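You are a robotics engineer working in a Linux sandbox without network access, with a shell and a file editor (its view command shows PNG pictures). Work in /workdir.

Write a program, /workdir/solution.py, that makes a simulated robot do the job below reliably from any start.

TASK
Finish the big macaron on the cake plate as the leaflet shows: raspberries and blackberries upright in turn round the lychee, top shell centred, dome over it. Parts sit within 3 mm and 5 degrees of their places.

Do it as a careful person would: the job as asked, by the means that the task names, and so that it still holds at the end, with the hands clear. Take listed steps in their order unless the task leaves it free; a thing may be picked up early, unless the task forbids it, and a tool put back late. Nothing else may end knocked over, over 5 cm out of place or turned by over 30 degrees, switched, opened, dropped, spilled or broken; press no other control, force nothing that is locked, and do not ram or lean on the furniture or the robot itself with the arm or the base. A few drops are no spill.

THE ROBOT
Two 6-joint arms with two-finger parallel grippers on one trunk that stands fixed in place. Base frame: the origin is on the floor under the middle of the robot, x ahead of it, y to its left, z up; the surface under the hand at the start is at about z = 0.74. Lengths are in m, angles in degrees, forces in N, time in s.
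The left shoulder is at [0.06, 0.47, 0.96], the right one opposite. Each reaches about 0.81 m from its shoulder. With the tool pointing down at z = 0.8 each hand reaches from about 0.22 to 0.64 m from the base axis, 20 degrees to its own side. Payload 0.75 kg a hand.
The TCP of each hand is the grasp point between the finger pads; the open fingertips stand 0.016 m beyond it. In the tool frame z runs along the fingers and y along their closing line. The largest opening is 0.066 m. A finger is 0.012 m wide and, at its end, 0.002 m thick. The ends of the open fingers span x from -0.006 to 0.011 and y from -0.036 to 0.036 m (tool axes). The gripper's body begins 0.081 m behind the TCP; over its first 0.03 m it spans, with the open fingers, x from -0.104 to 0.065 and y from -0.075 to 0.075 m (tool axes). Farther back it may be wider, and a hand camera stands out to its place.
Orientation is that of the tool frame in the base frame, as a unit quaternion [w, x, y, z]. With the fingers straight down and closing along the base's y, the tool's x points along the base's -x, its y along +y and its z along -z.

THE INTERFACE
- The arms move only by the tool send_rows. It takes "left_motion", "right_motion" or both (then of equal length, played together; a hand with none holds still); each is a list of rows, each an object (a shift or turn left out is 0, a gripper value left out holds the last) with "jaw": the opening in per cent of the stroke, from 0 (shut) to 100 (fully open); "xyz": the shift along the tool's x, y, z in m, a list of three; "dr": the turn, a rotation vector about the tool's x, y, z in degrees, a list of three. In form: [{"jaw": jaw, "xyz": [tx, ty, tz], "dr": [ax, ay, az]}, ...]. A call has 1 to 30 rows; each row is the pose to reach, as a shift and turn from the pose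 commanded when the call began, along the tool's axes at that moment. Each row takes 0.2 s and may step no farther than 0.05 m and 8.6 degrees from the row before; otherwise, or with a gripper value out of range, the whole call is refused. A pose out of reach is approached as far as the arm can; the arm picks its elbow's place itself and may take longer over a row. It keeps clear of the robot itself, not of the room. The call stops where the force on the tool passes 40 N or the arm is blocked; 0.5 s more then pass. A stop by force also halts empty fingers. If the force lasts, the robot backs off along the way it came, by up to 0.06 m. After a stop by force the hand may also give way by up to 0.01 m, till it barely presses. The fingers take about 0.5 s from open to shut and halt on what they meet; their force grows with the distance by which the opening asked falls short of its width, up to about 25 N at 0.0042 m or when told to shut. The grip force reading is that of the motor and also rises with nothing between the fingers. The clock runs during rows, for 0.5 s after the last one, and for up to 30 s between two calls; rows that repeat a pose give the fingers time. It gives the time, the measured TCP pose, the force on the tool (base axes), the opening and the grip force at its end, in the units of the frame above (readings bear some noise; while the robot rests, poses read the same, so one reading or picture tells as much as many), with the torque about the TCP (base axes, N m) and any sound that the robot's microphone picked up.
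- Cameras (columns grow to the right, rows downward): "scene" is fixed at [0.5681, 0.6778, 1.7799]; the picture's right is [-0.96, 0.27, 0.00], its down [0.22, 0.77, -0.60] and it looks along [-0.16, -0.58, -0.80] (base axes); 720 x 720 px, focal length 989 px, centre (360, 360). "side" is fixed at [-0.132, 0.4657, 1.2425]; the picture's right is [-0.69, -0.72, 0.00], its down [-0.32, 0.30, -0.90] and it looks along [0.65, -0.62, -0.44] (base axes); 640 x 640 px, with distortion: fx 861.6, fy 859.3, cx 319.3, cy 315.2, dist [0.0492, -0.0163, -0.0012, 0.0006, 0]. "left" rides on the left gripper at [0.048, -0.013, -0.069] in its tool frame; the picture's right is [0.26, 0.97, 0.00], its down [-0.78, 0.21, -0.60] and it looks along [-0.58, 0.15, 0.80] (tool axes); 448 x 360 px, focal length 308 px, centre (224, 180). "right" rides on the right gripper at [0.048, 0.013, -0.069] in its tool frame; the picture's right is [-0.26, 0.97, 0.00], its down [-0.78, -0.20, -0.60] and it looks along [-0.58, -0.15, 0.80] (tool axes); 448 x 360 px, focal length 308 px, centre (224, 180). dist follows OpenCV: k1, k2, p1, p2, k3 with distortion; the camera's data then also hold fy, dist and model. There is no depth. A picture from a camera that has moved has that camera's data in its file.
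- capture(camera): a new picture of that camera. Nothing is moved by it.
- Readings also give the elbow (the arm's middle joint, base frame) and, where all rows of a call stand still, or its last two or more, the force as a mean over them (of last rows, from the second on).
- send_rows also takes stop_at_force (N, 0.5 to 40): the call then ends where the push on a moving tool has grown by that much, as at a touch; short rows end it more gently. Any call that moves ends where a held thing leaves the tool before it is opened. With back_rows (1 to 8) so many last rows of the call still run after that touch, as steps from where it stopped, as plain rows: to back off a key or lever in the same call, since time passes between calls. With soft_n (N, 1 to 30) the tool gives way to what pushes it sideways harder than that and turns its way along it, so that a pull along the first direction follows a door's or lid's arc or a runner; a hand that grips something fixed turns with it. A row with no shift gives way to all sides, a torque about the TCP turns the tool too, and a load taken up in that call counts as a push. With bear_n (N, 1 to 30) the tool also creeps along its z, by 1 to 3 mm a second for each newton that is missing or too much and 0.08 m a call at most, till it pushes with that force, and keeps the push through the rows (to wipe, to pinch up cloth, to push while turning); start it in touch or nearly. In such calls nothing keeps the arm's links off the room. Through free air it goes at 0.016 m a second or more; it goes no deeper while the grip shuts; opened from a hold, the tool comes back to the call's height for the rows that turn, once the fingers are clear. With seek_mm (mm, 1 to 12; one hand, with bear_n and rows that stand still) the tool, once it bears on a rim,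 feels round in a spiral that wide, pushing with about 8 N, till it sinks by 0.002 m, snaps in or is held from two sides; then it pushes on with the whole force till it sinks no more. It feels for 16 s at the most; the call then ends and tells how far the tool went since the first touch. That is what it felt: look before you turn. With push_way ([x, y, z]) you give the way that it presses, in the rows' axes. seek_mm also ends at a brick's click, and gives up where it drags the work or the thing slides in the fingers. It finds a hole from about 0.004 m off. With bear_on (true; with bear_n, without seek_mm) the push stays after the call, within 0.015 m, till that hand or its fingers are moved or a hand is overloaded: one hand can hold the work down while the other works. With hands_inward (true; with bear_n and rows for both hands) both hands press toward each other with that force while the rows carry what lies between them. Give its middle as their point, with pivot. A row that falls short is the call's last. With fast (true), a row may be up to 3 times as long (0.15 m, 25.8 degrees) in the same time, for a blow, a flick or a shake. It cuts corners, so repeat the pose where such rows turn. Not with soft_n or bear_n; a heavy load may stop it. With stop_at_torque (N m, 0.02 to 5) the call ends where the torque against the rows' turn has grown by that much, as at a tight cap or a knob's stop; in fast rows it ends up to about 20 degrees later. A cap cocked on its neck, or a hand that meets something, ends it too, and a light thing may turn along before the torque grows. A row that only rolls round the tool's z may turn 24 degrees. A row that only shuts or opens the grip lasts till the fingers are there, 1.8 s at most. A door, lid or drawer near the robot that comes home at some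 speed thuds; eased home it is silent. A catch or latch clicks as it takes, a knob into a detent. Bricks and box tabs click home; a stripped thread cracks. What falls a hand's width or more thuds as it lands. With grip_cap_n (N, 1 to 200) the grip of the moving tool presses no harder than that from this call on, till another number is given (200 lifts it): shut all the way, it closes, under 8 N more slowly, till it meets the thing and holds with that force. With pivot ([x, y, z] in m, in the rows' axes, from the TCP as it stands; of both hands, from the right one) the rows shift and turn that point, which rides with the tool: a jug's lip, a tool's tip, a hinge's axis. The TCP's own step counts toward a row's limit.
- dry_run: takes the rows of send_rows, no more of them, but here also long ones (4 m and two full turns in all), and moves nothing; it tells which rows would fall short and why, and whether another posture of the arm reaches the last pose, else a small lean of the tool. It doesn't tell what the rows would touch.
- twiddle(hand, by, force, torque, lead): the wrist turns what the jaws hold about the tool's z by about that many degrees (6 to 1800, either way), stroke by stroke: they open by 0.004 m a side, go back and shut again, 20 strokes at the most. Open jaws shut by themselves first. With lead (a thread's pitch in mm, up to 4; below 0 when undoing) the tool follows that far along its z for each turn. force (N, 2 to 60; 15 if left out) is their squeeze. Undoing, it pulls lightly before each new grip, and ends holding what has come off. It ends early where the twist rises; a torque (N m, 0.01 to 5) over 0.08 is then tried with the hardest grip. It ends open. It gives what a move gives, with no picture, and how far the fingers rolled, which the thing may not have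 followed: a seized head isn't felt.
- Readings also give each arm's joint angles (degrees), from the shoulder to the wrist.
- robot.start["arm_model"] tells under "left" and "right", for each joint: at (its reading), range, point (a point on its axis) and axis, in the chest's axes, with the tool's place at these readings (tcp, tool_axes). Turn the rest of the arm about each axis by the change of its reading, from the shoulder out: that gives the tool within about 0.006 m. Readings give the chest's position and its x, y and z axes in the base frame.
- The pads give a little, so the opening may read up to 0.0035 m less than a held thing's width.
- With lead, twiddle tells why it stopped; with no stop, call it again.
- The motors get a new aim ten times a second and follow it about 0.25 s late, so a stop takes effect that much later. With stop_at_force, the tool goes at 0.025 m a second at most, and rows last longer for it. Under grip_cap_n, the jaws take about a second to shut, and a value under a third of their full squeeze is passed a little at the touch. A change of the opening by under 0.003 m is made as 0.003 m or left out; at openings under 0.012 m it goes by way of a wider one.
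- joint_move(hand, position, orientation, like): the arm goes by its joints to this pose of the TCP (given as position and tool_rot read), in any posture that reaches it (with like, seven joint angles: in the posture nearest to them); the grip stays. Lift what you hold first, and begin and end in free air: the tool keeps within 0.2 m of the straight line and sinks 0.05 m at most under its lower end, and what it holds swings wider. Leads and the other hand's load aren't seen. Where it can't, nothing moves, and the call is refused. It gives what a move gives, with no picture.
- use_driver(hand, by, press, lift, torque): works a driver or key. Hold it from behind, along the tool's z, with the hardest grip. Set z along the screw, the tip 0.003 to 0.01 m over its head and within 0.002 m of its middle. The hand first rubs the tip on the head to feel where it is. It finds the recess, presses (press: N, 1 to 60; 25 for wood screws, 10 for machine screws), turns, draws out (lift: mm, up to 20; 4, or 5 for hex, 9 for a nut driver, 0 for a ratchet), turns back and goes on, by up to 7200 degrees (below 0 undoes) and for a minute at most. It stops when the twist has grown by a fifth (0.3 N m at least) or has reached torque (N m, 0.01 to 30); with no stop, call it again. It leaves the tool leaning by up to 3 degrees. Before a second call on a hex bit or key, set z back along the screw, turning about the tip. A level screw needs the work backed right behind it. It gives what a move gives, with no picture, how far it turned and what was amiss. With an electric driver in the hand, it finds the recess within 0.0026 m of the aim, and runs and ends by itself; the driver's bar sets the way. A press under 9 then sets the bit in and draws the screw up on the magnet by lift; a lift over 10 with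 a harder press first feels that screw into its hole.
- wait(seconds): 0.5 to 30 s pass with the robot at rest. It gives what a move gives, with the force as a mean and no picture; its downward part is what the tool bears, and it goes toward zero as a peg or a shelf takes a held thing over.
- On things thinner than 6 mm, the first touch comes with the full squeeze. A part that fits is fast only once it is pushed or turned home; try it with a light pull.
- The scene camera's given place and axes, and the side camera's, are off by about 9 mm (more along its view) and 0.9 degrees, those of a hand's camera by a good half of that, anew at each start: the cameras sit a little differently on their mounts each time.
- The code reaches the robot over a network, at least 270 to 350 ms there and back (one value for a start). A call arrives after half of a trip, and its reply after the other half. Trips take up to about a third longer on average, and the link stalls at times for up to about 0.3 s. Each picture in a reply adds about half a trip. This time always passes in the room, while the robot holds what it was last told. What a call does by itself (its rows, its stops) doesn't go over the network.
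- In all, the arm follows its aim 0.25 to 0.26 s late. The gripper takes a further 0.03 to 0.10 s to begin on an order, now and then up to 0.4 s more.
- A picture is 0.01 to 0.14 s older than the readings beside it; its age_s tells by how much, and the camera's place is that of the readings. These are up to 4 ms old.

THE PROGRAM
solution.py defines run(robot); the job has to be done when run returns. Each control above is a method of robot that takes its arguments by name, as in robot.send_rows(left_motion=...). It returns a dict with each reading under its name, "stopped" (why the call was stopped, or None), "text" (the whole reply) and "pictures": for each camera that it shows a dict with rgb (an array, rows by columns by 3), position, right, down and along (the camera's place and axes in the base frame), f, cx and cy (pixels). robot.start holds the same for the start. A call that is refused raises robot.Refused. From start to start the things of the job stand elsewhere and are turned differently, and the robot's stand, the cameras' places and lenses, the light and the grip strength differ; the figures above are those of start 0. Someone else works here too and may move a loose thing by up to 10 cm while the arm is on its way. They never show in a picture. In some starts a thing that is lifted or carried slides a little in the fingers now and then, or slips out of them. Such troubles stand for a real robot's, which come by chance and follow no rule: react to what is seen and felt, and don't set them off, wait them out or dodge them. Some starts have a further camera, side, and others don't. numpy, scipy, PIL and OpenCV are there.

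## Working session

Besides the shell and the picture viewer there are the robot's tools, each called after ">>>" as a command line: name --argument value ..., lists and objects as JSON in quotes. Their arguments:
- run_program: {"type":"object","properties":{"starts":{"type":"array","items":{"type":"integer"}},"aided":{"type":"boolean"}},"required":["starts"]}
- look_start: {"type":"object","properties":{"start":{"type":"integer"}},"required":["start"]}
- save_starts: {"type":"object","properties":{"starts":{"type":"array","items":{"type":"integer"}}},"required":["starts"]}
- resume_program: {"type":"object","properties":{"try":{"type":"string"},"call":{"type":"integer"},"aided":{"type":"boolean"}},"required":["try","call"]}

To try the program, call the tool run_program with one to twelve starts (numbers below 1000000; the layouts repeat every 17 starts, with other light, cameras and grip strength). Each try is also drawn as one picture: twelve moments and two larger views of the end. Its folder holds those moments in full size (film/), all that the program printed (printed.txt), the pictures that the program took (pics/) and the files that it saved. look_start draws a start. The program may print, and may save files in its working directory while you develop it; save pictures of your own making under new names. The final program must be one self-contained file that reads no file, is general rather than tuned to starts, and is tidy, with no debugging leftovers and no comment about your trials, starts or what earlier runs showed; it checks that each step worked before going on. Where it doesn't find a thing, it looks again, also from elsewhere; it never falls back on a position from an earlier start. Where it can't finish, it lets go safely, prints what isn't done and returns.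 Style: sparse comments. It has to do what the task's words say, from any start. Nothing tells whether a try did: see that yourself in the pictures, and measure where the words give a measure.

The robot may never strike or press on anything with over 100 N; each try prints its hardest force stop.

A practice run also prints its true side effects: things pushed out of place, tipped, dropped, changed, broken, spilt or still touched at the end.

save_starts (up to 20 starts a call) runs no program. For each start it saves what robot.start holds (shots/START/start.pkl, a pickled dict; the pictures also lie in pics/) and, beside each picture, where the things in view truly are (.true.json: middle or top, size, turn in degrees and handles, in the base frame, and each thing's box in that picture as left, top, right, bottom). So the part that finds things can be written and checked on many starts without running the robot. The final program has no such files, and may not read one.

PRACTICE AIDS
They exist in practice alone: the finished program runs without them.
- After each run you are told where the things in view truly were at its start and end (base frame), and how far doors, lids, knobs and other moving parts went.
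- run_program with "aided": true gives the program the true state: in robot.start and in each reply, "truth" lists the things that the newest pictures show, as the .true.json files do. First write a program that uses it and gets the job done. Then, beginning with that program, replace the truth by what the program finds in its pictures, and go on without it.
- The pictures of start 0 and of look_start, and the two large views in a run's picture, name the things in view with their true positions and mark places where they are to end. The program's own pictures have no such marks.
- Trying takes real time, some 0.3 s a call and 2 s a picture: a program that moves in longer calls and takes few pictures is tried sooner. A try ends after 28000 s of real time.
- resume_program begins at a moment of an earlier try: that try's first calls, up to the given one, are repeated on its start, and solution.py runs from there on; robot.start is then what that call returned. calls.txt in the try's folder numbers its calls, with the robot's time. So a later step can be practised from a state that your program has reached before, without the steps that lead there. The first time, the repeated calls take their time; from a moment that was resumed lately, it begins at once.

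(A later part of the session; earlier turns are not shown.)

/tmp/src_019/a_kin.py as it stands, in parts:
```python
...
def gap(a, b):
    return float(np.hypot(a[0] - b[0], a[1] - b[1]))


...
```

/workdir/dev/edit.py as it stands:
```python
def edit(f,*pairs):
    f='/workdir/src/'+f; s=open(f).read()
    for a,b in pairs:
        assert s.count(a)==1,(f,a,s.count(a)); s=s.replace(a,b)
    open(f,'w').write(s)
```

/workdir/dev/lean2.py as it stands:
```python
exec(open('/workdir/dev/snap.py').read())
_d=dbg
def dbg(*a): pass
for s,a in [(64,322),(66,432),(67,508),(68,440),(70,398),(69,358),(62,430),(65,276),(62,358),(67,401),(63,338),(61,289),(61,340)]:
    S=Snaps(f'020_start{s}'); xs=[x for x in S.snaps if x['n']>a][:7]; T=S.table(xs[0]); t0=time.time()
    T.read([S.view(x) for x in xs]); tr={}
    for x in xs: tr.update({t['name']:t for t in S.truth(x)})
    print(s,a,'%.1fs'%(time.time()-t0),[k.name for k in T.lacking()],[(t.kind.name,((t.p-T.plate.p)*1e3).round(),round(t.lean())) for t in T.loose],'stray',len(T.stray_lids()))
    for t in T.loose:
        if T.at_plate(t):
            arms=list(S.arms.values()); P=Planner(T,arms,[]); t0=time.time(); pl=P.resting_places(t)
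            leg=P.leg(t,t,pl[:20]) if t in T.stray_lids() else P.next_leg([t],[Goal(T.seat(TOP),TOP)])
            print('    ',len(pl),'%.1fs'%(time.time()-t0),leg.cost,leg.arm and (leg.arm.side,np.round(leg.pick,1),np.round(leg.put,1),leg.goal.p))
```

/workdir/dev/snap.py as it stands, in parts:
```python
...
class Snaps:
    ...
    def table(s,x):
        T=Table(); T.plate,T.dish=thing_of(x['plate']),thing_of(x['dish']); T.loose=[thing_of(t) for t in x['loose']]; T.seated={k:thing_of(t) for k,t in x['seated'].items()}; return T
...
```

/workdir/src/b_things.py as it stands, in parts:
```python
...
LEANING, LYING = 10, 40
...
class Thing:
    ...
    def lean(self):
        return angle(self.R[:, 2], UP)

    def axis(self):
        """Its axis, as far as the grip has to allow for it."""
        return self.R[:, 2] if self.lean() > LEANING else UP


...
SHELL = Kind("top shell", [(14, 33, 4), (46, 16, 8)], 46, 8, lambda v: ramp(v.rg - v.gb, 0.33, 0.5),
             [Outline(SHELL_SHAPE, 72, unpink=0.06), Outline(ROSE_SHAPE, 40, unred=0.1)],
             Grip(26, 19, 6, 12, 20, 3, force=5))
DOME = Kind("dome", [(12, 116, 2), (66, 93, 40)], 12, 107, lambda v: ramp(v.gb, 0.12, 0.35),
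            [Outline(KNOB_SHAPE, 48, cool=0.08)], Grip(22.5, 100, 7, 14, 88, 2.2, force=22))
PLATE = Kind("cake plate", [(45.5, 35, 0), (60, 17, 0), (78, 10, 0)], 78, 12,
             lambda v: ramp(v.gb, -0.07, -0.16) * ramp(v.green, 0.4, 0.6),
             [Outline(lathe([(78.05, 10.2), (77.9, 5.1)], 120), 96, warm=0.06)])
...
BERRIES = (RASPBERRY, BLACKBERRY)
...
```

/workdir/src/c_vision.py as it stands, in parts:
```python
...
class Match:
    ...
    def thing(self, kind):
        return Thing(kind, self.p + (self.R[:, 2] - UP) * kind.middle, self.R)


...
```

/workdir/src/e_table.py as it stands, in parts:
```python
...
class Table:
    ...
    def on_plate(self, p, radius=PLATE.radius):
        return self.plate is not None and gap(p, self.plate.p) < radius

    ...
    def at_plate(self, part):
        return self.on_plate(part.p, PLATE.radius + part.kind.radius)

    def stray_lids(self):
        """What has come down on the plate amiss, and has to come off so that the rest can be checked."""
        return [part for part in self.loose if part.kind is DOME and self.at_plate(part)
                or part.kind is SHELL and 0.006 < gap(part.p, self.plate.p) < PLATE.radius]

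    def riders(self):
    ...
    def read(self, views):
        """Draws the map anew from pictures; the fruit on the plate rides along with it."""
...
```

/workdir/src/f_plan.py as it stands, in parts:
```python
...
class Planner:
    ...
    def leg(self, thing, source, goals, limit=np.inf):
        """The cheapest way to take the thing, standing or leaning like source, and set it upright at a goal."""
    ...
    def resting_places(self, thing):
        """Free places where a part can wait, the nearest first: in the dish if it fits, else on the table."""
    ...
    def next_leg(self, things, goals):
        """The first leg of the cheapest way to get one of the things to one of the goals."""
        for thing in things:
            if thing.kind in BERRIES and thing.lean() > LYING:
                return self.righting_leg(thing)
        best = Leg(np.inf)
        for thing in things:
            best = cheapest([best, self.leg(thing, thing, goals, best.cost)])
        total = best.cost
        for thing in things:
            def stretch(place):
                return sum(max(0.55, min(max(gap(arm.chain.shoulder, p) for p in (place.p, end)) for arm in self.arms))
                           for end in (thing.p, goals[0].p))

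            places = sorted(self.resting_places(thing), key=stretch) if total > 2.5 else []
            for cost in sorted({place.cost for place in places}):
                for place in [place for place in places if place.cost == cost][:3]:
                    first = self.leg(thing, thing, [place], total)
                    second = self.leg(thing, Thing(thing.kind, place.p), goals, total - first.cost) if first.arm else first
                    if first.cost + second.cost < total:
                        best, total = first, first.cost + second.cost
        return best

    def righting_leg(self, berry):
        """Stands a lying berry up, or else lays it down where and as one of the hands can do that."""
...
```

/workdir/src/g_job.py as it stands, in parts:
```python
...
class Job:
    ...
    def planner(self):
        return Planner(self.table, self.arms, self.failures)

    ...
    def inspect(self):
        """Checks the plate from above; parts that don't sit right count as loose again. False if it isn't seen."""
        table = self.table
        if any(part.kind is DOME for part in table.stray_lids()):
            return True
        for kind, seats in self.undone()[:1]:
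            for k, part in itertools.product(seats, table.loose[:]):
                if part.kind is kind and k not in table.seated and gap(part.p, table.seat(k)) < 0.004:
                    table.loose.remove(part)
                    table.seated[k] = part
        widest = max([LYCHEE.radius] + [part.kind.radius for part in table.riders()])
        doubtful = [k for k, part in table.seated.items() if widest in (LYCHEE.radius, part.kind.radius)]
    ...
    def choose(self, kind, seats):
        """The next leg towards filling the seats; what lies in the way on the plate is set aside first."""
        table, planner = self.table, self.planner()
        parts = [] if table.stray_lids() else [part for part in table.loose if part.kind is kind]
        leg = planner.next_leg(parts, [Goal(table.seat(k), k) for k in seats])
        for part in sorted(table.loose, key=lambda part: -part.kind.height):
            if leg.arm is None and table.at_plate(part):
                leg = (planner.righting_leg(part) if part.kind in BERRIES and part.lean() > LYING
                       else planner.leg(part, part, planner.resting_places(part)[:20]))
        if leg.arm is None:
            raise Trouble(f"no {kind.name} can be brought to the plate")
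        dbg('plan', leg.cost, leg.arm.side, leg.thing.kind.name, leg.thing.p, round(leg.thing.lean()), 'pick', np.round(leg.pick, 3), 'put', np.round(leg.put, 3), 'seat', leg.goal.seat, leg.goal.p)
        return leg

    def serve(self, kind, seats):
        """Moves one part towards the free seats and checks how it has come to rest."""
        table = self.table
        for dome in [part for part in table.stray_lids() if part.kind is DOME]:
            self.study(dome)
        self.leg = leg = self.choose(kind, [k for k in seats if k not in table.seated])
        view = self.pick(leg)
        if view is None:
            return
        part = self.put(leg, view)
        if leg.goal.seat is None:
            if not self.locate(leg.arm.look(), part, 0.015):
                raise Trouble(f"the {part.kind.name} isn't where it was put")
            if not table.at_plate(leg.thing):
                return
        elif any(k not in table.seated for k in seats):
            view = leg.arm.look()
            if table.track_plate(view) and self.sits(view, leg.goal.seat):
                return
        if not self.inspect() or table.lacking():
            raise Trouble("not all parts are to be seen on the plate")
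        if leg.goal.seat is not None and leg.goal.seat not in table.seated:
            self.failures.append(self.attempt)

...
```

```bash
cd /workdir; cat dev/edit.py; cat dev/dbg.py; python3 - <<'E'
exec(open('dev/edit.py').read())
edit('e_table.py',
('''    def stray_lids(self):
        """What has come down on the plate amiss, and has to come off so that the rest can be checked."""
        return [part for part in self.loose if part.kind is DOME and self.at_plate(part)
                or part.kind is SHELL and 0.006 < gap(part.p, self.plate.p) < PLATE.radius]
''','''    def strays(self):
        """What has come down on the plate amiss, and has to come off before the work goes on."""
        return [part for part in self.loose if part.kind is DOME and self.at_plate(part)
                or part.kind is SHELL and 0.006 < gap(part.p, self.plate.p) < PLATE.radius
                or part.lies() and self.on_plate(part.p)]
'''))
edit('b_things.py',
('''    def axis(self):
''','''    def lies(self):
        return self.kind in BERRIES and self.lean() > LYING

    def axis(self):
'''))
edit('f_plan.py',
('''            if thing.kind in BERRIES and thing.lean() > LYING:
''','''            if thing.lies():
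'''))
edit('g_job.py',
('''        if any(part.kind is DOME for part in table.stray_lids()):''','''        if any(part.kind is DOME for part in table.strays()):'''),
('''        parts = [] if table.stray_lids() else''','''        parts = [] if table.strays() else'''),
('''                leg = (planner.righting_leg(part) if part.kind in BERRIES and part.lean() > LYING
                       else planner.leg(part, part, planner.resting_places(part)[:20]))
        if leg.arm is None:
''','''                leg = planner.righting_leg(part) if part.lies() else planner.leg(part, part, planner.resting_places(part)[:20])
        neighbours = [(gap(part.p, stray.p), k) for k, part in table.seated.items() for stray in table.strays() if stray.lies()]
        if leg.arm is None and neighbours and min(neighbours)[0] < 0.035:
            table.loose.append(table.seated.pop(min(neighbours)[1]))
            return self.choose(kind, seats)
        if leg.arm is None:
'''),
('''        for dome in [part for part in table.stray_lids() if''','''        for dome in [part for part in table.strays() if'''))
E
grep -n "stray_lids" src/*.py dev/*.py; ./mk.sh dev/dbg.py
```

```text
def edit(f,*pairs):
    f='/workdir/src/'+f; s=open(f).read()
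    for a,b in pairs:
        assert s.count(a)==1,(f,a,s.count(a)); s=s.replace(a,b)
    open(f,'w').write(s)

# ---- development wrapper
import pickle, traceback
np.set_printoptions(precision=4, suppress=True, linewidth=200)
class Tap:
    def __init__(s, robot):
        s.r = robot; s.start = robot.start; s.Refused = robot.Refused; s.log = []; s.truth = robot.start.get('truth'); s.t = 0
    def __getattr__(s, name):
        f = getattr(s.r, name)
        def call(**kw):
            try: r = f(**kw)
            except s.Refused as e:
                s.log.append((name, kw, ('refused', str(e)))); raise
            r2 = dict(r)
            if r.get('pictures'):
                r2['pictures'] = {k: dict(p, rgb=cv2.imencode('.png', p['rgb'])[1]) for k, p in r['pictures'].items()}
            s.log.append((name, kw, r2))
            if r.get('truth'): s.truth = r['truth']
            s.t = r.get('time_s', s.t)
            return r
        return call
MOVES = []; DBG = []; REPLAY = False
def dbg(*a):
    line = f'[{len(TAP.log)} {TAP.t:.0f}s] ' + ' '.join(f'{x:.4g}' if isinstance(x, float) else str(x) for x in a); DBG.append(line)
    if REPLAY: print(line)
def truth_report():
    T = TAP.truth or []; P = [t for t in T if t['name'] == 'cake plate']
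    if not P: return ''
    c = np.array(P[0]['centre']); out = []
    for t in T:
        d = np.array(t['centre']) - c
        if t is not P[0] and np.hypot(*d[:2]) < .06:
            k = min(range(9), key=lambda k: gap(turn(UP * rad(P[0]['yaw'])) @ SEATS[k], d))
            out.append('%s %.1f t%s z%.0f' % (t['name'][:4], 1e3 * gap(turn(UP * rad(P[0]['yaw'])) @ SEATS[k], d), t['tilt'], t['foot_top_z'][0] * 1e3))
    return '; '.join(out)
_follow = Arm.follow
def follow(self, goals, *a, **k):
    q0 = self.q; d0 = self.drag.copy(); _follow(self, goals, *a, **k)
    MOVES.append(dict(side=self.side, q0=q0, goals=goals, q=self.q, drag=d0, drag1=self.drag.copy(), miss=self.pose(goals[-1])[0] - self.pose()[0], n=len(self.robot.log)))
Arm.follow = follow
SNAPS = []; RELS = []
def RELEASE(arm, point, target):
    if TAP.truth: arm.look()
    RELS.append(dict(n=len(TAP.log), kind=arm.load.kind.name, est=arm.where(point), target=target.copy(), tool=arm.pose(), side=arm.side, plate=snap_thing(JOB.table.plate), seat=JOB.leg.goal.seat, motors=arm.motors))
    return ''
def snap_thing(t): return t and (t.kind and t.kind.name, (t.centre if isinstance(t, Load) else t.p).copy(), t.R.copy())
_look = Arm.look
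def look(self):
    import sys
    v = _look(self); T = JOB.table; f = sys._getframe(1)
    SNAPS.append(dict(n=len(TAP.log), side=self.side, tag=f.f_code.co_name, p=v.p.copy(), R=v.R.copy(), wood=self.wood[1], motors=self.motors.copy(), width=self.width,
                      je=self.joint_error.copy(), mount=self.mount.copy(), lift=self.lift, tool=self.pose(), load=snap_thing(self.load),
                      plate=snap_thing(T.plate), dish=snap_thing(T.dish), loose=[snap_thing(t) for t in T.loose], seated={k: snap_thing(t) for k, t in T.seated.items()}))
    return v
Arm.look = look
_init = Job.__init__
def init(self, robot):
    global JOB
    JOB = self; _init(self, robot)
Job.__init__ = init
_run = run
def run(robot):
    global TAP
    TAP = tap = Tap(robot)
    try: _run(tap)
    except Exception: print(traceback.format_exc()[-700:])
    if not REPLAY: open('dbg.txt', 'w').write('\n'.join(DBG))
    print('|'.join(l for l in DBG if 'TROUBLE' in l)[:600])
    print('calls', len(tap.log), 'pics', sum(l[0] == 'capture' for l in tap.log), 'time', tap.t)
    if not REPLAY: pickle.dump(dict(start=robot.start, log=tap.log, moves=MOVES, snaps=SNAPS, rels=RELS), open('log.pkl', 'wb'))
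dev/lean2.py:8:    print(s,a,'%.1fs'%(time.time()-t0),[k.name for k in T.lacking()],[(t.kind.name,((t.p-T.plate.p)*1e3).round(),round(t.lean())) for t in T.loose],'stray',len(T.stray_lids()))
dev/lean2.py:12:            leg=P.leg(t,t,pl[:20]) if t in T.stray_lids() else P.next_leg([t],[Goal(T.seat(TOP),TOP)])
```

```bash
cd /workdir; sed -i 's/stray_lids/strays/g' dev/lean2.py
```

```text
(no output)
```

>>> run_program --starts '[74,200,201,202,203,204,205,206,207,208,209,210]'

```text
start 74: the program ran to its end; ended at 1219 s after 483 calls; force stops 0; side effects: none; picture: runs/023_start74/film.png
truly, at the start (base frame, m): cake plate middle [0.554, -0.094, 0.757], turned 127.0 degrees; raspberry middle [0.468, 0.219, 0.754], turned -94.0 degrees; blackberry middle [0.512, 0.114, 0.754], turned -44.0 degrees; raspberry middle [0.465, 0.168, 0.754], turned 6.0 degrees; blackberry middle [0.57, 0.212, 0.754], turned 56.0 degrees; raspberry middle [0.461, 0.117, 0.754], turned 106.0 degrees; blackberry middle [0.566, 0.161, 0.754], turned 156.0 degrees; raspberry middle [0.519, 0.215, 0.754], turned -154.0 degrees; blackberry middle [0.563, 0.11, 0.754], turned -104.0 degrees; peeled lychee middle [0.515, 0.164, 0.753], turned -94.0 degrees; rose topped shell middle [0.332, -0.272, 0.76], turned 152.0 degrees; cake dome middle [0.587, -0.368, 0.798], turned 69.0 degrees; fruit dish middle [0.515, 0.164, 0.745], turned -94.0 degrees; shell saucer middle [0.339, -0.204, 0.742], turned -86.0 degrees
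truly, at the end (base frame, m): cake plate middle [0.554, -0.094, 0.757], turned 127.0 degrees; raspberry middle [0.574, -0.118, 0.78], turned -96.0 degrees; blackberry middle [0.587, -0.097, 0.78], turned -34.0 degrees; raspberry middle [0.533, -0.067, 0.78], turned -39.0 degrees; blackberry middle [0.557, -0.062, 0.78], turned -7.0 degrees; raspberry middle [0.579, -0.076, 0.78], turned 110.0 degrees; blackberry middle [0.55, -0.124, 0.78], turned 77.0 degrees; raspberry middle [0.527, -0.115, 0.78], turned 170.0 degrees; blackberry middle [0.523, -0.09, 0.78], turned -79.0 degrees; peeled lychee middle [0.552, -0.094, 0.779], turned -150.0 degrees; rose topped shell middle [0.553, -0.095, 0.807], turned 130.0 degrees; cake dome middle [0.554, -0.094, 0.808], turned 96.0 degrees; green macaron box middle [0.375, -0.605, 0.762], turned -2.0 degrees; pink macaron box middle [0.375, -0.688, 0.762], turned 1.0 degrees; address label middle [0.555, -0.65, 0.815], turned -90.0 degrees; shell saucer middle [0.339, -0.204, 0.742], turned -86.0 degrees
The macaron is finished and under its dome.
[93 257s] TROUBLE the raspberry isn't where it was|[441 1123s] TROUBLE unseated 9
calls 483 pics 156 time 1219.0

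start 200: the program ran to its end; ended at 690 s after 291 calls; force stops 0; side effects: none; picture: runs/023_start200/film.png
truly, at the start (base frame, m): cake plate middle [0.45, -0.06, 0.757], turned -90.0 degrees; raspberry middle [0.444, 0.177, 0.754], turned -86.0 degrees; blackberry middle [0.501, 0.079, 0.754], turned -36.0 degrees; raspberry middle [0.447, 0.126, 0.754], turned 14.0 degrees; blackberry middle [0.546, 0.184, 0.754], turned 64.0 degrees; raspberry middle [0.45, 0.075, 0.754], turned 114.0 degrees; blackberry middle [0.549, 0.133, 0.754], turned 164.0 degrees; raspberry middle [0.495, 0.18, 0.754], turned -146.0 degrees; blackberry middle [0.552, 0.082, 0.754], turned -96.0 degrees; peeled lychee middle [0.498, 0.129, 0.753], turned -86.0 degrees; rose topped shell middle [0.405, -0.253, 0.76], turned -107.0 degrees; cake dome middle [0.638, -0.278, 0.798], turned -157.0 degrees; shell saucer middle [0.376, -0.248, 0.742], turned -93.0 degrees; fruit dish middle [0.498, 0.129, 0.745], turned -86.0 degrees
truly, at the end (base frame, m): cake plate middle [0.45, -0.06, 0.757], turned -90.0 degrees; raspberry middle [0.474, -0.083, 0.78], turned -129.0 degrees; blackberry middle [0.45, -0.027, 0.78], turned -10.0 degrees; raspberry middle [0.427, -0.082, 0.78], turned 27.0 degrees; blackberry middle [0.451, -0.093, 0.78], turned 69.0 degrees; raspberry middle [0.427, -0.037, 0.78], turned 105.0 degrees; blackberry middle [0.418, -0.059, 0.78], turned 118.0 degrees; raspberry middle [0.474, -0.037, 0.78], turned -155.0 degrees; blackberry middle [0.482, -0.06, 0.78], turned -115.0 degrees; peeled lychee middle [0.449, -0.059, 0.779], turned -94.0 degrees; rose topped shell middle [0.449, -0.06, 0.807], turned -89.0 degrees; cake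 dome middle [0.45, -0.059, 0.808], turned -129.0 degrees; green macaron box middle [0.425, -0.605, 0.762], turned -2.0 degrees; shell saucer middle [0.376, -0.248, 0.742], turned -93.0 degrees; pink macaron box middle [0.425, -0.688, 0.762], turned 1.0 degrees; address label middle [0.605, -0.65, 0.815], turned -90.0 degrees
The macaron is finished and under its dome.

calls 291 pics 96 time 689.5

start 201: the program ran to its end; ended at 606 s after 271 calls; force stops 0; side effects: none; picture: runs/023_start201/film.png
truly, at the start (base frame, m): cake plate middle [0.416, 0.042, 0.757], turned -29.0 degrees; raspberry middle [0.41, 0.322, 0.754], turned -97.0 degrees; blackberry middle [0.448, 0.214, 0.754], turned -47.0 degrees; raspberry middle [0.404, 0.271, 0.754], turned 3.0 degrees; blackberry middle [0.511, 0.309, 0.754], turned 53.0 degrees; raspberry middle [0.397, 0.221, 0.754], turned 103.0 degrees; blackberry middle [0.505, 0.258, 0.754], turned 153.0 degrees; raspberry middle [0.461, 0.315, 0.754], turned -157.0 degrees; blackberry middle [0.498, 0.208, 0.754], turned -107.0 degrees; peeled lychee middle [0.454, 0.265, 0.753], turned -97.0 degrees; rose topped shell middle [0.388, -0.235, 0.759], turned 178.0 degrees; cake dome middle [0.565, -0.26, 0.798], turned -1.0 degrees; shell saucer middle [0.393, -0.162, 0.742], turned -113.0 degrees; fruit dish middle [0.454, 0.265, 0.745], turned -97.0 degrees; leaflet middle [0.763, 0.119, 0.873], turned -85.0 degrees
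truly, at the end (base frame, m): cake plate middle [0.416, 0.042, 0.757], turned -29.0 degrees; raspberry middle [0.443, 0.026, 0.78], turned -123.0 degrees; blackberry middle [0.425, 0.011, 0.78], turned -11.0 degrees; raspberry middle [0.399, 0.014, 0.78], turned -20.0 degrees; blackberry middle [0.407, 0.072, 0.78], turned 72.0 degrees; raspberry middle [0.431, 0.07, 0.78], turned 92.0 degrees; blackberry middle [0.446, 0.05, 0.78], turned 119.0 degrees; raspberry middle [0.387, 0.057, 0.78], turned 172.0 degrees; blackberry middle [0.384, 0.034, 0.78], turned -135.0 degrees; peeled lychee middle [0.417, 0.042, 0.779], turned -102.0 degrees; rose topped shell middle [0.415, 0.041, 0.807], turned -163.0 degrees; cake dome middle [0.415, 0.042, 0.808], turned 32.0 degrees; green macaron box middle [0.375, -0.505, 0.762], turned -2.0 degrees; pink macaron box middle [0.375, -0.588, 0.762], turned 1.0 degrees; address label middle [0.555, -0.55, 0.815], turned -90.0 degrees; fruit dish middle [0.454, 0.265, 0.745], turned -97.0 degrees
The macaron is finished and under its dome.

calls 271 pics 96 time 606.2

start 202: the program ran to its end; ended at 810 s after 346 calls; force stops 0; side effects: none; picture: runs/023_start202/film.png
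truly, at the start (base frame, m): cake plate middle [0.549, -0.144, 0.757], turned 156.0 degrees; raspberry middle [0.376, 0.163, 0.754], turned -104.0 degrees; blackberry middle [0.4, 0.052, 0.754], turned -54.0 degrees; raspberry middle [0.363, 0.114, 0.754], turned -4.0 degrees; blackberry middle [0.475, 0.138, 0.754], turned 46.0 degrees; raspberry middle [0.351, 0.064, 0.754], turned 96.0 degrees; blackberry middle [0.462, 0.089, 0.754], turned 146.0 degrees; raspberry middle [0.425, 0.151, 0.754], turned -164.0 degrees; blackberry middle [0.45, 0.039, 0.754], turned -114.0 degrees; peeled lychee middle [0.413, 0.101, 0.753], turned -104.0 degrees; rose topped shell middle [0.37, -0.437, 0.757], turned -154.0 degrees; cake dome middle [0.544, -0.363, 0.798], turned 112.0 degrees; fruit dish middle [0.413, 0.101, 0.745], turned -104.0 degrees; shell saucer middle [0.37, -0.295, 0.742], turned -90.0 degrees
truly, at the end (base frame, m): cake plate middle [0.549, -0.144, 0.757], turned 156.0 degrees; raspberry middle [0.537, -0.114, 0.78], turned -141.0 degrees; blackberry middle [0.521, -0.132, 0.78], turned -50.0 degrees; raspberry middle [0.58, -0.132, 0.78], turned -35.0 degrees; blackberry middle [0.536, -0.173, 0.78], turned -43.0 degrees; raspberry middle [0.562, -0.174, 0.78], turned 65.0 degrees; blackberry middle [0.563, -0.115, 0.78], turned 91.0 degrees; raspberry middle [0.521, -0.155, 0.78], turned 154.0 degrees; blackberry middle [0.579, -0.158, 0.78], turned -124.0 degrees; peeled lychee middle [0.549, -0.144, 0.779], turned -141.0 degrees; rose topped shell middle [0.55, -0.145, 0.807], turned -127.0 degrees; cake dome middle [0.55, -0.143, 0.808], turned 134.0 degrees; shell saucer middle [0.37, -0.295, 0.742], turned -90.0 degrees; green macaron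 box middle [0.375, -0.655, 0.762], turned -2.0 degrees; pink macaron box middle [0.375, -0.738, 0.762], turned 1.0 degrees; address label middle [0.555, -0.7, 0.815], turned -90.0 degrees
The macaron is finished and under its dome.

calls 346 pics 116 time 809.8

start 203: the program ran to its end; ended at 1008 s after 421 calls; force stops 0; side effects: none; picture: runs/023_start203/film.png
truly, at the start (base frame, m): cake plate middle [0.496, -0.071, 0.757], turned 105.0 degrees; raspberry middle [0.347, 0.189, 0.754], turned -78.0 degrees; blackberry middle [0.417, 0.1, 0.754], turned -28.0 degrees; raspberry middle [0.357, 0.14, 0.754], turned 22.0 degrees; blackberry middle [0.447, 0.21, 0.754], turned 72.0 degrees; raspberry middle [0.367, 0.09, 0.754], turned 122.0 degrees; blackberry middle [0.457, 0.16, 0.754], turned 172.0 degrees; raspberry middle [0.397, 0.2, 0.754], turned -138.0 degrees; blackberry middle [0.467, 0.11, 0.754], turned -88.0 degrees; peeled lychee middle [0.407, 0.15, 0.753], turned -78.0 degrees; rose topped shell middle [0.278, -0.093, 0.76], turned -2.0 degrees; cake dome middle [0.409, -0.331, 0.798], turned -175.0 degrees; shell saucer middle [0.319, -0.152, 0.742], turned -93.0 degrees; fruit dish middle [0.407, 0.15, 0.745], turned -78.0 degrees; leaflet middle [0.752, -0.049, 0.873], turned -82.0 degrees
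truly, at the end (base frame, m): cake plate middle [0.496, -0.071, 0.757], turned 105.0 degrees; raspberry middle [0.48, -0.098, 0.78], turned -105.0 degrees; blackberry middle [0.488, -0.04, 0.78], turned -53.0 degrees; raspberry middle [0.512, -0.044, 0.78], turned 1.0 degrees; blackberry middle [0.504, -0.103, 0.78], turned 20.0 degrees; raspberry middle [0.469, -0.054, 0.78], turned 106.0 degrees; blackberry middle [0.527, -0.063, 0.78], turned 112.0 degrees; raspberry middle [0.523, -0.087, 0.78], turned -173.0 degrees; blackberry middle [0.466, -0.078, 0.78], turned -137.0 degrees; peeled lychee middle [0.495, -0.072, 0.779], turned -101.0 degrees; rose topped shell middle [0.496, -0.071, 0.807], turned -19.0 degrees; cake dome middle [0.497, -0.07, 0.808], turned -155.0 degrees; green macaron box middle [0.325, -0.555, 0.762], turned -2.0 degrees; address label middle [0.505, -0.6, 0.815], turned -90.0 degrees; pink macaron box middle [0.325, -0.638, 0.762], turned 1.0 degrees; label feeder middle [0.531, -0.6, 0.777], turned -90.0 degrees
The macaron is finished and under its dome.
[313 750s] TROUBLE the lychee isn't where it was
calls 421 pics 135 time 1008.2

start 204: the program ran to its end; ended at 879 s after 374 calls; force stops 0; side effects: none; picture: runs/023_start204/film.png
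truly, at the start (base frame, m): cake plate middle [0.491, -0.088, 0.757], turned -110.0 degrees; raspberry middle [0.369, 0.203, 0.754], turned -97.0 degrees; blackberry middle [0.407, 0.096, 0.754], turned -47.0 degrees; raspberry middle [0.363, 0.153, 0.754], turned 3.0 degrees; blackberry middle [0.47, 0.19, 0.754], turned 53.0 degrees; raspberry middle [0.356, 0.102, 0.754], turned 103.0 degrees; blackberry middle [0.464, 0.14, 0.754], turned 153.0 degrees; raspberry middle [0.42, 0.197, 0.754], turned -157.0 degrees; blackberry middle [0.457, 0.089, 0.754], turned -107.0 degrees; peeled lychee middle [0.413, 0.146, 0.753], turned -97.0 degrees; rose topped shell middle [0.315, -0.266, 0.76], turned 172.0 degrees; cake dome middle [0.506, -0.333, 0.798], turned 84.0 degrees; fruit dish middle [0.413, 0.146, 0.745], turned -97.0 degrees; shell saucer middle [0.301, -0.237, 0.742], turned -91.0 degrees
truly, at the end (base frame, m): cake plate middle [0.491, -0.088, 0.757], turned -110.0 degrees; raspberry middle [0.462, -0.101, 0.78], turned -122.0 degrees; blackberry middle [0.46, -0.078, 0.78], turned -44.0 degrees; raspberry middle [0.521, -0.076, 0.78], turned 3.0 degrees; blackberry middle [0.481, -0.118, 0.78], turned -33.0 degrees; raspberry middle [0.505, -0.117, 0.78], turned 78.0 degrees; blackberry middle [0.503, -0.059, 0.78], turned -166.0 degrees; raspberry middle [0.477, -0.059, 0.78], turned -135.0 degrees; blackberry middle [0.521, -0.1, 0.78], turned -108.0 degrees; peeled lychee middle [0.49, -0.088, 0.779], turned -142.0 degrees; rose topped shell middle [0.491, -0.087, 0.807], turned 176.0 degrees; cake dome middle [0.492, -0.088, 0.808], turned 108.0 degrees; green macaron box middle [0.325, -0.605, 0.762], turned -2.0 degrees; address label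 middle [0.505, -0.65, 0.815], turned -90.0 degrees; shell saucer middle [0.301, -0.237, 0.742], turned -91.0 degrees; pink macaron box middle [0.325, -0.688, 0.762], turned 1.0 degrees
The macaron is finished and under its dome.

calls 374 pics 121 time 878.9

start 205: the program ran to its end; ended at 692 s after 292 calls; force stops 0; side effects: none; picture: runs/023_start205/film.png
truly, at the start (base frame, m): cake plate middle [0.452, -0.041, 0.757], turned -90.0 degrees; raspberry middle [0.401, 0.207, 0.754], turned -89.0 degrees; blackberry middle [0.454, 0.106, 0.754], turned -39.0 degrees; raspberry middle [0.402, 0.156, 0.754], turned 11.0 degrees; blackberry middle [0.503, 0.209, 0.754], turned 61.0 degrees; raspberry middle [0.403, 0.105, 0.754], turned 111.0 degrees; blackberry middle [0.504, 0.158, 0.754], turned 161.0 degrees; raspberry middle [0.452, 0.208, 0.754], turned -149.0 degrees; blackberry middle [0.505, 0.107, 0.754], turned -99.0 degrees; peeled lychee middle [0.453, 0.157, 0.753], turned -89.0 degrees; rose topped shell middle [0.287, -0.062, 0.757], turned -119.0 degrees; cake dome middle [0.534, -0.301, 0.798], turned 50.0 degrees; fruit dish middle [0.453, 0.157, 0.745], turned -89.0 degrees; shell saucer middle [0.32, -0.245, 0.742], turned -90.0 degrees
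truly, at the end (base frame, m): cake plate middle [0.452, -0.041, 0.757], turned -90.0 degrees; raspberry middle [0.476, -0.063, 0.78], turned -66.0 degrees; blackberry middle [0.452, -0.073, 0.78], turned -4.0 degrees; raspberry middle [0.43, -0.064, 0.78], turned 16.0 degrees; blackberry middle [0.453, -0.01, 0.78], turned 76.0 degrees; raspberry middle [0.43, -0.019, 0.78], turned 105.0 degrees; blackberry middle [0.42, -0.041, 0.78], turned 117.0 degrees; raspberry middle [0.475, -0.019, 0.78], turned -154.0 degrees; blackberry middle [0.484, -0.042, 0.78], turned -116.0 degrees; peeled lychee middle [0.451, -0.041, 0.779], turned -97.0 degrees; rose topped shell middle [0.452, -0.042, 0.807], turned -132.0 degrees; cake dome middle [0.453, -0.041, 0.808], turned 78.0 degrees; green macaron box middle [0.325, -0.605, 0.762], turned -2.0 degrees; address label middle [0.505, -0.65, 0.815], turned -90.0 degrees; shell saucer middle [0.32, -0.245, 0.742], turned -90.0 degrees; pink macaron box middle [0.325, -0.688, 0.762], turned 1.0 degrees
The macaron is finished and under its dome.

calls 292 pics 96 time 691.9

start 206: the program ran to its end; ended at 775 s after 321 calls; force stops 0; side effects: none; picture: runs/023_start206/film.png
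truly, at the start (base frame, m): cake plate middle [0.406, -0.114, 0.757], turned 44.0 degrees; raspberry middle [0.429, 0.171, 0.754], turned -93.0 degrees; blackberry middle [0.475, 0.066, 0.754], turned -43.0 degrees; raspberry middle [0.427, 0.12, 0.754], turned 7.0 degrees; blackberry middle [0.531, 0.165, 0.754], turned 57.0 degrees; raspberry middle [0.424, 0.069, 0.754], turned 107.0 degrees; blackberry middle [0.529, 0.114, 0.754], turned 157.0 degrees; raspberry middle [0.48, 0.168, 0.754], turned -153.0 degrees; blackberry middle [0.526, 0.063, 0.754], turned -103.0 degrees; peeled lychee middle [0.478, 0.117, 0.753], turned -93.0 degrees; rose topped shell middle [0.436, -0.397, 0.759], turned 104.0 degrees; cake dome middle [0.691, -0.363, 0.798], turned -52.0 degrees; fruit dish middle [0.478, 0.117, 0.745], turned -93.0 degrees; shell saucer middle [0.461, -0.325, 0.742], turned -103.0 degrees
truly, at the end (base frame, m): cake plate middle [0.406, -0.114, 0.757], turned 44.0 degrees; raspberry middle [0.428, -0.137, 0.78], turned -117.0 degrees; blackberry middle [0.437, -0.115, 0.78], turned -22.0 degrees; raspberry middle [0.383, -0.135, 0.78], turned -47.0 degrees; blackberry middle [0.405, -0.145, 0.78], turned -7.0 degrees; raspberry middle [0.429, -0.092, 0.78], turned 96.0 degrees; blackberry middle [0.407, -0.081, 0.78], turned 173.0 degrees; raspberry middle [0.383, -0.09, 0.78], turned -178.0 degrees; blackberry middle [0.374, -0.113, 0.78], turned -142.0 degrees; peeled lychee middle [0.406, -0.113, 0.779], turned -124.0 degrees; rose topped shell middle [0.405, -0.114, 0.807], turned 139.0 degrees; cake dome middle [0.407, -0.114, 0.808], turned -16.0 degrees; shell saucer middle [0.461, -0.325, 0.742], turned -103.0 degrees; green macaron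 box middle [0.375, -0.655, 0.762], turned -2.0 degrees; pink macaron box middle [0.375, -0.738, 0.762], turned 1.0 degrees; address label middle [0.555, -0.7, 0.815], turned -90.0 degrees
The macaron is finished and under its dome.

calls 321 pics 108 time 775.1

start 207: the program ran to its end; ended at 780 s after 306 calls; force stops 0; side effects: none; picture: runs/023_start207/film.png
truly, at the start (base frame, m): cake plate middle [0.246, -0.101, 0.757], turned 180.0 degrees; raspberry middle [0.385, 0.117, 0.754], turned -91.0 degrees; blackberry middle [0.434, 0.014, 0.754], turned -41.0 degrees; raspberry middle [0.384, 0.066, 0.754], turned 9.0 degrees; blackberry middle [0.487, 0.115, 0.754], turned 59.0 degrees; raspberry middle [0.383, 0.015, 0.754], turned 109.0 degrees; blackberry middle [0.486, 0.064, 0.754], turned 159.0 degrees; raspberry middle [0.436, 0.116, 0.754], turned -151.0 degrees; blackberry middle [0.485, 0.013, 0.754], turned -101.0 degrees; peeled lychee middle [0.435, 0.065, 0.753], turned -91.0 degrees; rose topped shell middle [0.436, -0.195, 0.757], turned 150.0 degrees; cake dome middle [0.404, -0.417, 0.798], turned -118.0 degrees; shell saucer middle [0.27, -0.295, 0.742], turned -90.0 degrees; fruit dish middle [0.435, 0.065, 0.745], turned -91.0 degrees; leaflet middle [0.647, -0.176, 0.873], turned -89.0 degrees
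truly, at the end (base frame, m): cake plate middle [0.246, -0.101, 0.757], turned 180.0 degrees; raspberry middle [0.224, -0.124, 0.78], turned -16.0 degrees; blackberry middle [0.278, -0.101, 0.78], turned -16.0 degrees; raspberry middle [0.267, -0.124, 0.78], turned 9.0 degrees; blackberry middle [0.245, -0.069, 0.78], turned 100.0 degrees; raspberry middle [0.269, -0.078, 0.78], turned 114.0 degrees; blackberry middle [0.246, -0.133, 0.78], turned 97.0 degrees; raspberry middle [0.224, -0.078, 0.78], turned 89.0 degrees; blackberry middle [0.215, -0.101, 0.78], turned -4.0 degrees; peeled lychee middle [0.246, -0.101, 0.779], turned -171.0 degrees; rose topped shell middle [0.246, -0.101, 0.807], turned 177.0 degrees; cake dome middle [0.247, -0.101, 0.808], turned -65.0 degrees; shell saucer middle [0.27, -0.295, 0.742], turned -90.0 degrees; green macaron box middle [0.275, -0.655, 0.762], turned -2.0 degrees; address label middle [0.455, -0.7, 0.815], turned -90.0 degrees; label feeder middle [0.481, -0.7, 0.777], turned -90.0 degrees
The macaron is finished and under its dome.

calls 306 pics 101 time 779.9

start 208: the program ran to its end; ended at 627 s after 275 calls; force stops 0; side effects: none; picture: runs/023_start208/film.png
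truly, at the start (base frame, m): cake plate middle [0.373, 0.001, 0.757], turned -82.0 degrees; raspberry middle [0.312, 0.261, 0.754], turned -86.0 degrees; blackberry middle [0.371, 0.164, 0.754], turned -36.0 degrees; raspberry middle [0.316, 0.211, 0.754], turned 14.0 degrees; blackberry middle [0.414, 0.269, 0.754], turned 64.0 degrees; raspberry middle [0.32, 0.16, 0.754], turned 114.0 degrees; blackberry middle [0.418, 0.218, 0.754], turned 164.0 degrees; raspberry middle [0.363, 0.265, 0.754], turned -146.0 degrees; blackberry middle [0.422, 0.168, 0.754], turned -96.0 degrees; peeled lychee middle [0.367, 0.214, 0.753], turned -86.0 degrees; rose topped shell middle [0.31, -0.206, 0.76], turned 0.0 degrees; cake dome middle [0.492, -0.268, 0.798], turned -146.0 degrees; fruit dish middle [0.367, 0.214, 0.745], turned -86.0 degrees; shell saucer middle [0.323, -0.25, 0.742], turned -95.0 degrees; leaflet middle [0.727, -0.136, 0.873], turned -91.0 degrees
truly, at the end (base frame, m): cake plate middle [0.373, 0.001, 0.757], turned -82.0 degrees; raspberry middle [0.399, -0.019, 0.78], turned -100.0 degrees; blackberry middle [0.404, 0.006, 0.78], turned -57.0 degrees; raspberry middle [0.347, 0.021, 0.78], turned 3.0 degrees; blackberry middle [0.34, -0.002, 0.78], turned 29.0 degrees; raspberry middle [0.392, 0.027, 0.78], turned 112.0 degrees; blackberry middle [0.368, 0.033, 0.78], turned -174.0 degrees; raspberry middle [0.353, -0.026, 0.78], turned -171.0 degrees; blackberry middle [0.377, -0.03, 0.78], turned -65.0 degrees; peeled lychee middle [0.372, 0.001, 0.779], turned -84.0 degrees; rose topped shell middle [0.373, 0.001, 0.807], turned 10.0 degrees; cake dome middle [0.374, 0.002, 0.808], turned -115.0 degrees; green macaron box middle [0.325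, -0.555, 0.762], turned -2.0 degrees; address label middle [0.505, -0.6, 0.815], turned -90.0 degrees; pink macaron box middle [0.325, -0.638, 0.762], turned 1.0 degrees; shell saucer middle [0.323, -0.25, 0.742], turned -95.0 degrees
The macaron is finished and under its dome.

calls 275 pics 94 time 627.3

start 209: the program ran to its end; ended at 836 s after 390 calls; force stops 0; side effects: none; picture: runs/023_start209/film.png
truly, at the start (base frame, m): cake plate middle [0.352, -0.167, 0.757], turned 155.0 degrees; raspberry middle [0.425, 0.128, 0.754], turned -94.0 degrees; blackberry middle [0.469, 0.023, 0.754], turned -44.0 degrees; raspberry middle [0.421, 0.077, 0.754], turned 6.0 degrees; blackberry middle [0.526, 0.121, 0.754], turned 56.0 degrees; raspberry middle [0.418, 0.026, 0.754], turned 106.0 degrees; blackberry middle [0.523, 0.07, 0.754], turned 156.0 degrees; raspberry middle [0.476, 0.124, 0.754], turned -154.0 degrees; blackberry middle [0.52, 0.019, 0.754], turned -104.0 degrees; peeled lychee middle [0.472, 0.073, 0.753], turned -94.0 degrees; rose topped shell middle [0.341, -0.407, 0.76], turned -100.0 degrees; cake dome middle [0.499, -0.374, 0.798], turned -82.0 degrees; shell saucer middle [0.314, -0.384, 0.742], turned -82.0 degrees; fruit dish middle [0.472, 0.073, 0.745], turned -94.0 degrees
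truly, at the end (base frame, m): cake plate middle [0.352, -0.167, 0.757], turned 155.0 degrees; raspberry middle [0.338, -0.197, 0.78], turned -111.0 degrees; blackberry middle [0.34, -0.138, 0.78], turned -64.0 degrees; raspberry middle [0.38, -0.18, 0.78], turned -20.0 degrees; blackberry middle [0.322, -0.176, 0.78], turned 77.0 degrees; raspberry middle [0.365, -0.138, 0.78], turned 99.0 degrees; blackberry middle [0.382, -0.155, 0.78], turned -176.0 degrees; raspberry middle [0.323, -0.152, 0.78], turned 157.0 degrees; blackberry middle [0.364, -0.196, 0.78], turned -146.0 degrees; peeled lychee middle [0.35, -0.166, 0.779], turned -130.0 degrees; rose topped shell middle [0.352, -0.168, 0.807], turned -66.0 degrees; cake dome middle [0.352, -0.166, 0.808], turned -48.0 degrees; shell saucer middle [0.314, -0.384, 0.742], turned -82.0 degrees; green macaron box middle [0.325, -0.705, 0.762], turned -2.0 degrees; address label middle [0.505, -0.75, 0.815], turned -90.0 degrees; pink macaron box middle [0.325, -0.788, 0.762], turned 1.0 degrees
The macaron is finished and under its dome.

calls 390 pics 119 time 836.2

start 210: the program ran to its end; ended at 1104 s after 453 calls; force stops 0; side effects: none; picture: runs/023_start210/film.png
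truly, at the start (base frame, m): cake plate middle [0.554, -0.094, 0.757], turned 127.0 degrees; raspberry middle [0.468, 0.219, 0.754], turned -94.0 degrees; blackberry middle [0.512, 0.114, 0.754], turned -44.0 degrees; raspberry middle [0.465, 0.168, 0.754], turned 6.0 degrees; blackberry middle [0.57, 0.212, 0.754], turned 56.0 degrees; raspberry middle [0.461, 0.117, 0.754], turned 106.0 degrees; blackberry middle [0.566, 0.161, 0.754], turned 156.0 degrees; raspberry middle [0.519, 0.215, 0.754], turned -154.0 degrees; blackberry middle [0.563, 0.11, 0.754], turned -104.0 degrees; peeled lychee middle [0.515, 0.164, 0.753], turned -94.0 degrees; rose topped shell middle [0.332, -0.272, 0.76], turned 152.0 degrees; cake dome middle [0.587, -0.368, 0.798], turned 69.0 degrees; fruit dish middle [0.515, 0.164, 0.745], turned -94.0 degrees; shell saucer middle [0.339, -0.204, 0.742], turned -86.0 degrees
truly, at the end (base frame, m): cake plate middle [0.554, -0.094, 0.757], turned 127.0 degrees; raspberry middle [0.573, -0.118, 0.78], turned -88.0 degrees; blackberry middle [0.586, -0.097, 0.78], turned -33.0 degrees; raspberry middle [0.527, -0.114, 0.78], turned 10.0 degrees; blackberry middle [0.558, -0.064, 0.78], turned -7.0 degrees; raspberry middle [0.579, -0.076, 0.78], turned 111.0 degrees; blackberry middle [0.522, -0.089, 0.78], turned 178.0 degrees; raspberry middle [0.533, -0.067, 0.78], turned -138.0 degrees; blackberry middle [0.549, -0.126, 0.78], turned -178.0 degrees; peeled lychee middle [0.551, -0.093, 0.779], turned -144.0 degrees; rose topped shell middle [0.554, -0.094, 0.807], turned 129.0 degrees; cake dome middle [0.554, -0.093, 0.808], turned 95.0 degrees; green macaron box middle [0.375, -0.605, 0.762], turned -2.0 degrees; pink macaron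 box middle [0.375, -0.688, 0.762], turned 1.0 degrees; address label middle [0.555, -0.65, 0.815], turned -90.0 degrees; shell saucer middle [0.339, -0.204, 0.742], turned -86.0 degrees
The macaron is finished and under its dome.

calls 453 pics 142 time 1103.9
```

```bash
cd /workdir; ls runs/023_start210 | head -20; grep -n "lychee" runs/023_start210/dbg.txt | cut -c1-220 | tail -30; grep -n " down" runs/023_start210/dbg.txt | cut -c1-200
```

```text
calls.txt
dbg.txt
film
film.png
log.pkl
pics
printed.txt
solution.py
282:[354 881s] plan 3.076 left lychee [0.5116 0.1674 0.744 ] 0 pick [  0.292 -33.827   0.      0.018] put [  0.284 -41.797   0.      0.005] seat None [0.4552 0.1167 0.744 ]
283:[358 900s]  outline lychee [ 0.1269 -1.7027 -0.0451] -0.1222 1 0.8333 0.9503
284:[360 903s]  outline lychee [-0.0366  0.0613 -0.2957] -0.5868 1 0.75 0.9585
285:[364 910s]  outline lychee [ 0.0099 -0.5552 -0.2826] -0.5513 0.7292 0.7714 0.8983
290:[374 926s]  outline lychee [ 0.1947  0.3161 -0.3116] -0.839 1 0.8958 0.9753
291:[374 926s] plan 9.057 right lychee [0.4551 0.1172 0.7437] 0 pick [ 1.569 38.053 38.     0.018] put [ 2.491 -4.46  38.     0.005] seat 8 [ 0.5495 -0.0937  0.7642]
292:[378 944s]  outline lychee [ 1.5399  0.2052 -0.7839] -1.212 1 0.9583 0.9714
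293:[380 947s]  outline lychee [-1.8662 -1.3921  0.1227] 0.1422 1 0.8125 0.7132
294:[387 959s]  outline lychee [ 4.4947  1.7739 -0.9412] -1.081 0.7917 0.8421 0.3943
296:[389 961s]  outline lychee [-3.2887 -1.5978  0.6347] 0.7253 1 0.7708 0.68
297:[392 966s]  outline lychee [ 3.7328  1.7196 -0.2981] -0.3461 0.7917 0.8158 0.6538
330:[406 998s]   sits 8 lychee 2.418 0
43:[88 235s]  down [-0.283  -0.1161  3.8973] 3.462 
60:[108 286s]  down [-0.1661  0.2979  2.8929] 2.576 
75:[125 320s]  down [-0.1786  0.0709  1.1368] 1.5 
90:[145 370s]  down [-0.2716  0.7644  3.5847] 2.799 
105:[161 406s]  down [-0.5817  0.2755  1.5039] 1.5 
120:[183 457s]  down [-0.4961 -0.0514  2.3727] 1.5 
145:[204 518s]  down [0.2664 0.0653 1.2205] 1.5 
160:[226 574s]  down [-0.1976  0.5263  5.9781] 4.854 
175:[245 620s]  down [0.7806 0.0155 0.732 ] 1.5 
190:[264 670s]  down [0.0384 0.6654 4.3822] 4.405 
205:[284 716s]  down [0.7854 0.0539 0.7888] 1.5 
225:[310 775s]  down [0.084  0.5602 2.0214] 1.5 
240:[328 817s]  down [-0.1653  0.6979  2.3297] 1.5 
255:[349 867s]  down [-0.112  -0.2208  0.5455] 1.5 
289:[371 922s]  down [-0.3446  0.1636  1.5827] 1.5 
303:[401 984s]  down [0.848  0.0359 1.2154] 1.5 
341:[424 1038s]  down [ 0.0874 -0.1714  2.2189] 3 
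355:[448 1092s]  down [-0.1744  0.5896  1.7362] 2.2 
```

```bash
cd /workdir; cat dev/rel.py; cat dev/relstat.py; ls runs | sed 's/_start.*//' | sort | uniq -c | tr '\n' ' '
```

```text
exec(open('/workdir/dev/relstat.py').read().split("if __name__")[0])
rows=[]
for pre in sys.argv[1:]:
  for run in runs(pre):
    S=Snaps(run)
    for x in S.P.d['rels']:
        if x['seat'] is None: continue
        p,R=x['tool']; est=x['est']; tr,t=true_of(S,x,x['kind'],est); tp,tR=true_plate(S,x)
        zk={'top shell':[9],'dome':[10]}.get(x['kind'],range(9))
        e_est=est-x['target']; e_tr=min((tr-tp-tR@SEATS[k] for k in zk),key=norm)
        yaw=bearing(-R[:,0]); Y=turn(UP*rad(yaw)); tilt=np.degrees(np.arccos(-R[2,2]))
        y=min((s for s in S.snaps if s['n']>x['n']),key=lambda s:s['n']); tr2,t2=true_of(S,y,x['kind'],tr); tp2,tR2=true_plate(S,y)
        e2=min((tr2-tp2-tR2@SEATS[k] for k in zk),key=norm)
        rows.append([list(NAME).index(x['kind']),tilt,*(Y.T@e_est*1e3),*(Y.T@(e_tr-e_est)*1e3),t['tilt'],int(run.split('start')[1]),x['n'],x['side']=='left',np.degrees(x['motors'][2]),*(Y.T@(e2-e_tr)*1e3)[:2],t2['tilt']])
A=np.array(rows); np.set_printoptions(precision=2)
for name,m in (('rasp',A[:,0]==0),('black',A[:,0]==1),('lychee',A[:,0]==2),('shell',A[:,0]==3),('dome',A[:,0]==4),('berry tilt<15',(A[:,0]<2)&(A[:,1]<15)),('berry tilt>15',(A[:,0]<2)&(A[:,1]>=15))):
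    print(name,m.sum(),'est mean',A[m,2:5].mean(0),'sd',A[m,2:5].std(0),'| err mean',A[m,5:8].mean(0),'sd',A[m,5:8].std(0),'| after',A[m,13:15].mean(0),A[m,13:15].std(0))
tot=A[:,2:5]+A[:,5:8]
for r,t in zip(A,tot):
    if np.hypot(*t[:2])>2.2 or t[2]>5 or t[2]<.5 or r[8]>7 or r[15]>1: print(r[[9,10,0,1,12,8,15]].round(),'est',r[2:5],'err',r[5:8],'after',r[13:15])
exec(open('/workdir/dev/snap.py').read())
NAME={'raspberry':'raspberry','blackberry':'blackberry','lychee':'peeled lychee','top shell':'rose topped shell','dome':'cake dome'}
def releases(run):
    S=Snaps(run)
    for i,x in enumerate(S.snaps[:-1]):
        y=S.snaps[i+1]
        if x['load'] and x['tag']=='put' and y['load'] and y['width']>x['width']+.003: yield S,i,x
def true_of(S,x,kind,p):
    T=[t for t in S.truth(x) if t['name']==NAME[kind]]; t=min(T,key=lambda t:gap(t['centre'],p)); return at(t['centre'],t['foot_top_z'][0]),t
def true_plate(S,x):
    for n in range(x['n'],0,-1):
        r=S.P.log[n-1][2]
        for t in (r.get('truth') or []) if isinstance(r,dict) else []:
            if t['name']=='cake plate': return at(t['centre'],TABLE),turn(UP*rad(t['yaw']))
if __name__=='__main__':
  rows=[]
  for run in runs(sys.argv[1]):
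    for S,i,x in releases(run):
        p,R=x['tool']; est=p+R@x['load'][1]; pl=x['plate']
        if gap(est,pl[1])>.05: continue
        tr,t=true_of(S,x,x['load'][0],est); tp,tR=true_plate(S,x)
        zk={'top shell':[9],'dome':[10]}.get(x['load'][0],range(9))
        e_est=min((est-pl[1]-pl[2]@SEATS[k] for k in zk),key=norm); e_tr=min((tr-tp-tR@SEATS[k] for k in zk),key=norm)
        yaw=bearing(-R[:,0]); Y=turn(UP*rad(yaw)); tilt=np.degrees(np.arccos(-R[2,2]))
        rows.append([list(NAME).index(x['load'][0]),tilt,*(Y.T@e_est*1e3),*(Y.T@(e_tr-e_est)*1e3),t['tilt'],int(run.split('start')[1]),x['n'],x['side']=='left',np.degrees(x['motors'][2])])
  A=np.array(rows); np.set_printoptions(precision=2)
  for name,m in (('rasp',A[:,0]==0),('black',A[:,0]==1),('lychee',A[:,0]==2),('shell',A[:,0]==3),('dome',A[:,0]==4),('berry tilt<15',(A[:,0]<2)&(A[:,1]<15)),('berry tilt>15',(A[:,0]<2)&(A[:,1]>=15)),('berry left',(A[:,0]<2)&(A[:,11]==1)),('berry right',(A[:,0]<2)&(A[:,11]==0))):
    print(name,m.sum(),'est mean',A[m,2:5].mean(0),'sd',A[m,2:5].std(0),'| err mean',A[m,5:8].mean(0),'sd',A[m,5:8].std(0))
  tot=A[:,2:5]+A[:,5:8]
  for r,t in zip(A,tot):
    if np.hypot(*t[:2])>2.0 or t[2]>4.5 or r[8]>4: print(r[[9,10,0,1,12,8]].round(),'est',r[2:5],'err',r[5:8])
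      1 002       1 003       3 004       3 005       2 006       6 007       8 008       3 009       1 010       1 011      12 012       4 013       2 014      12 015       8 016       8 017      12 018      12 019      10 020      10 021      12 023 
```

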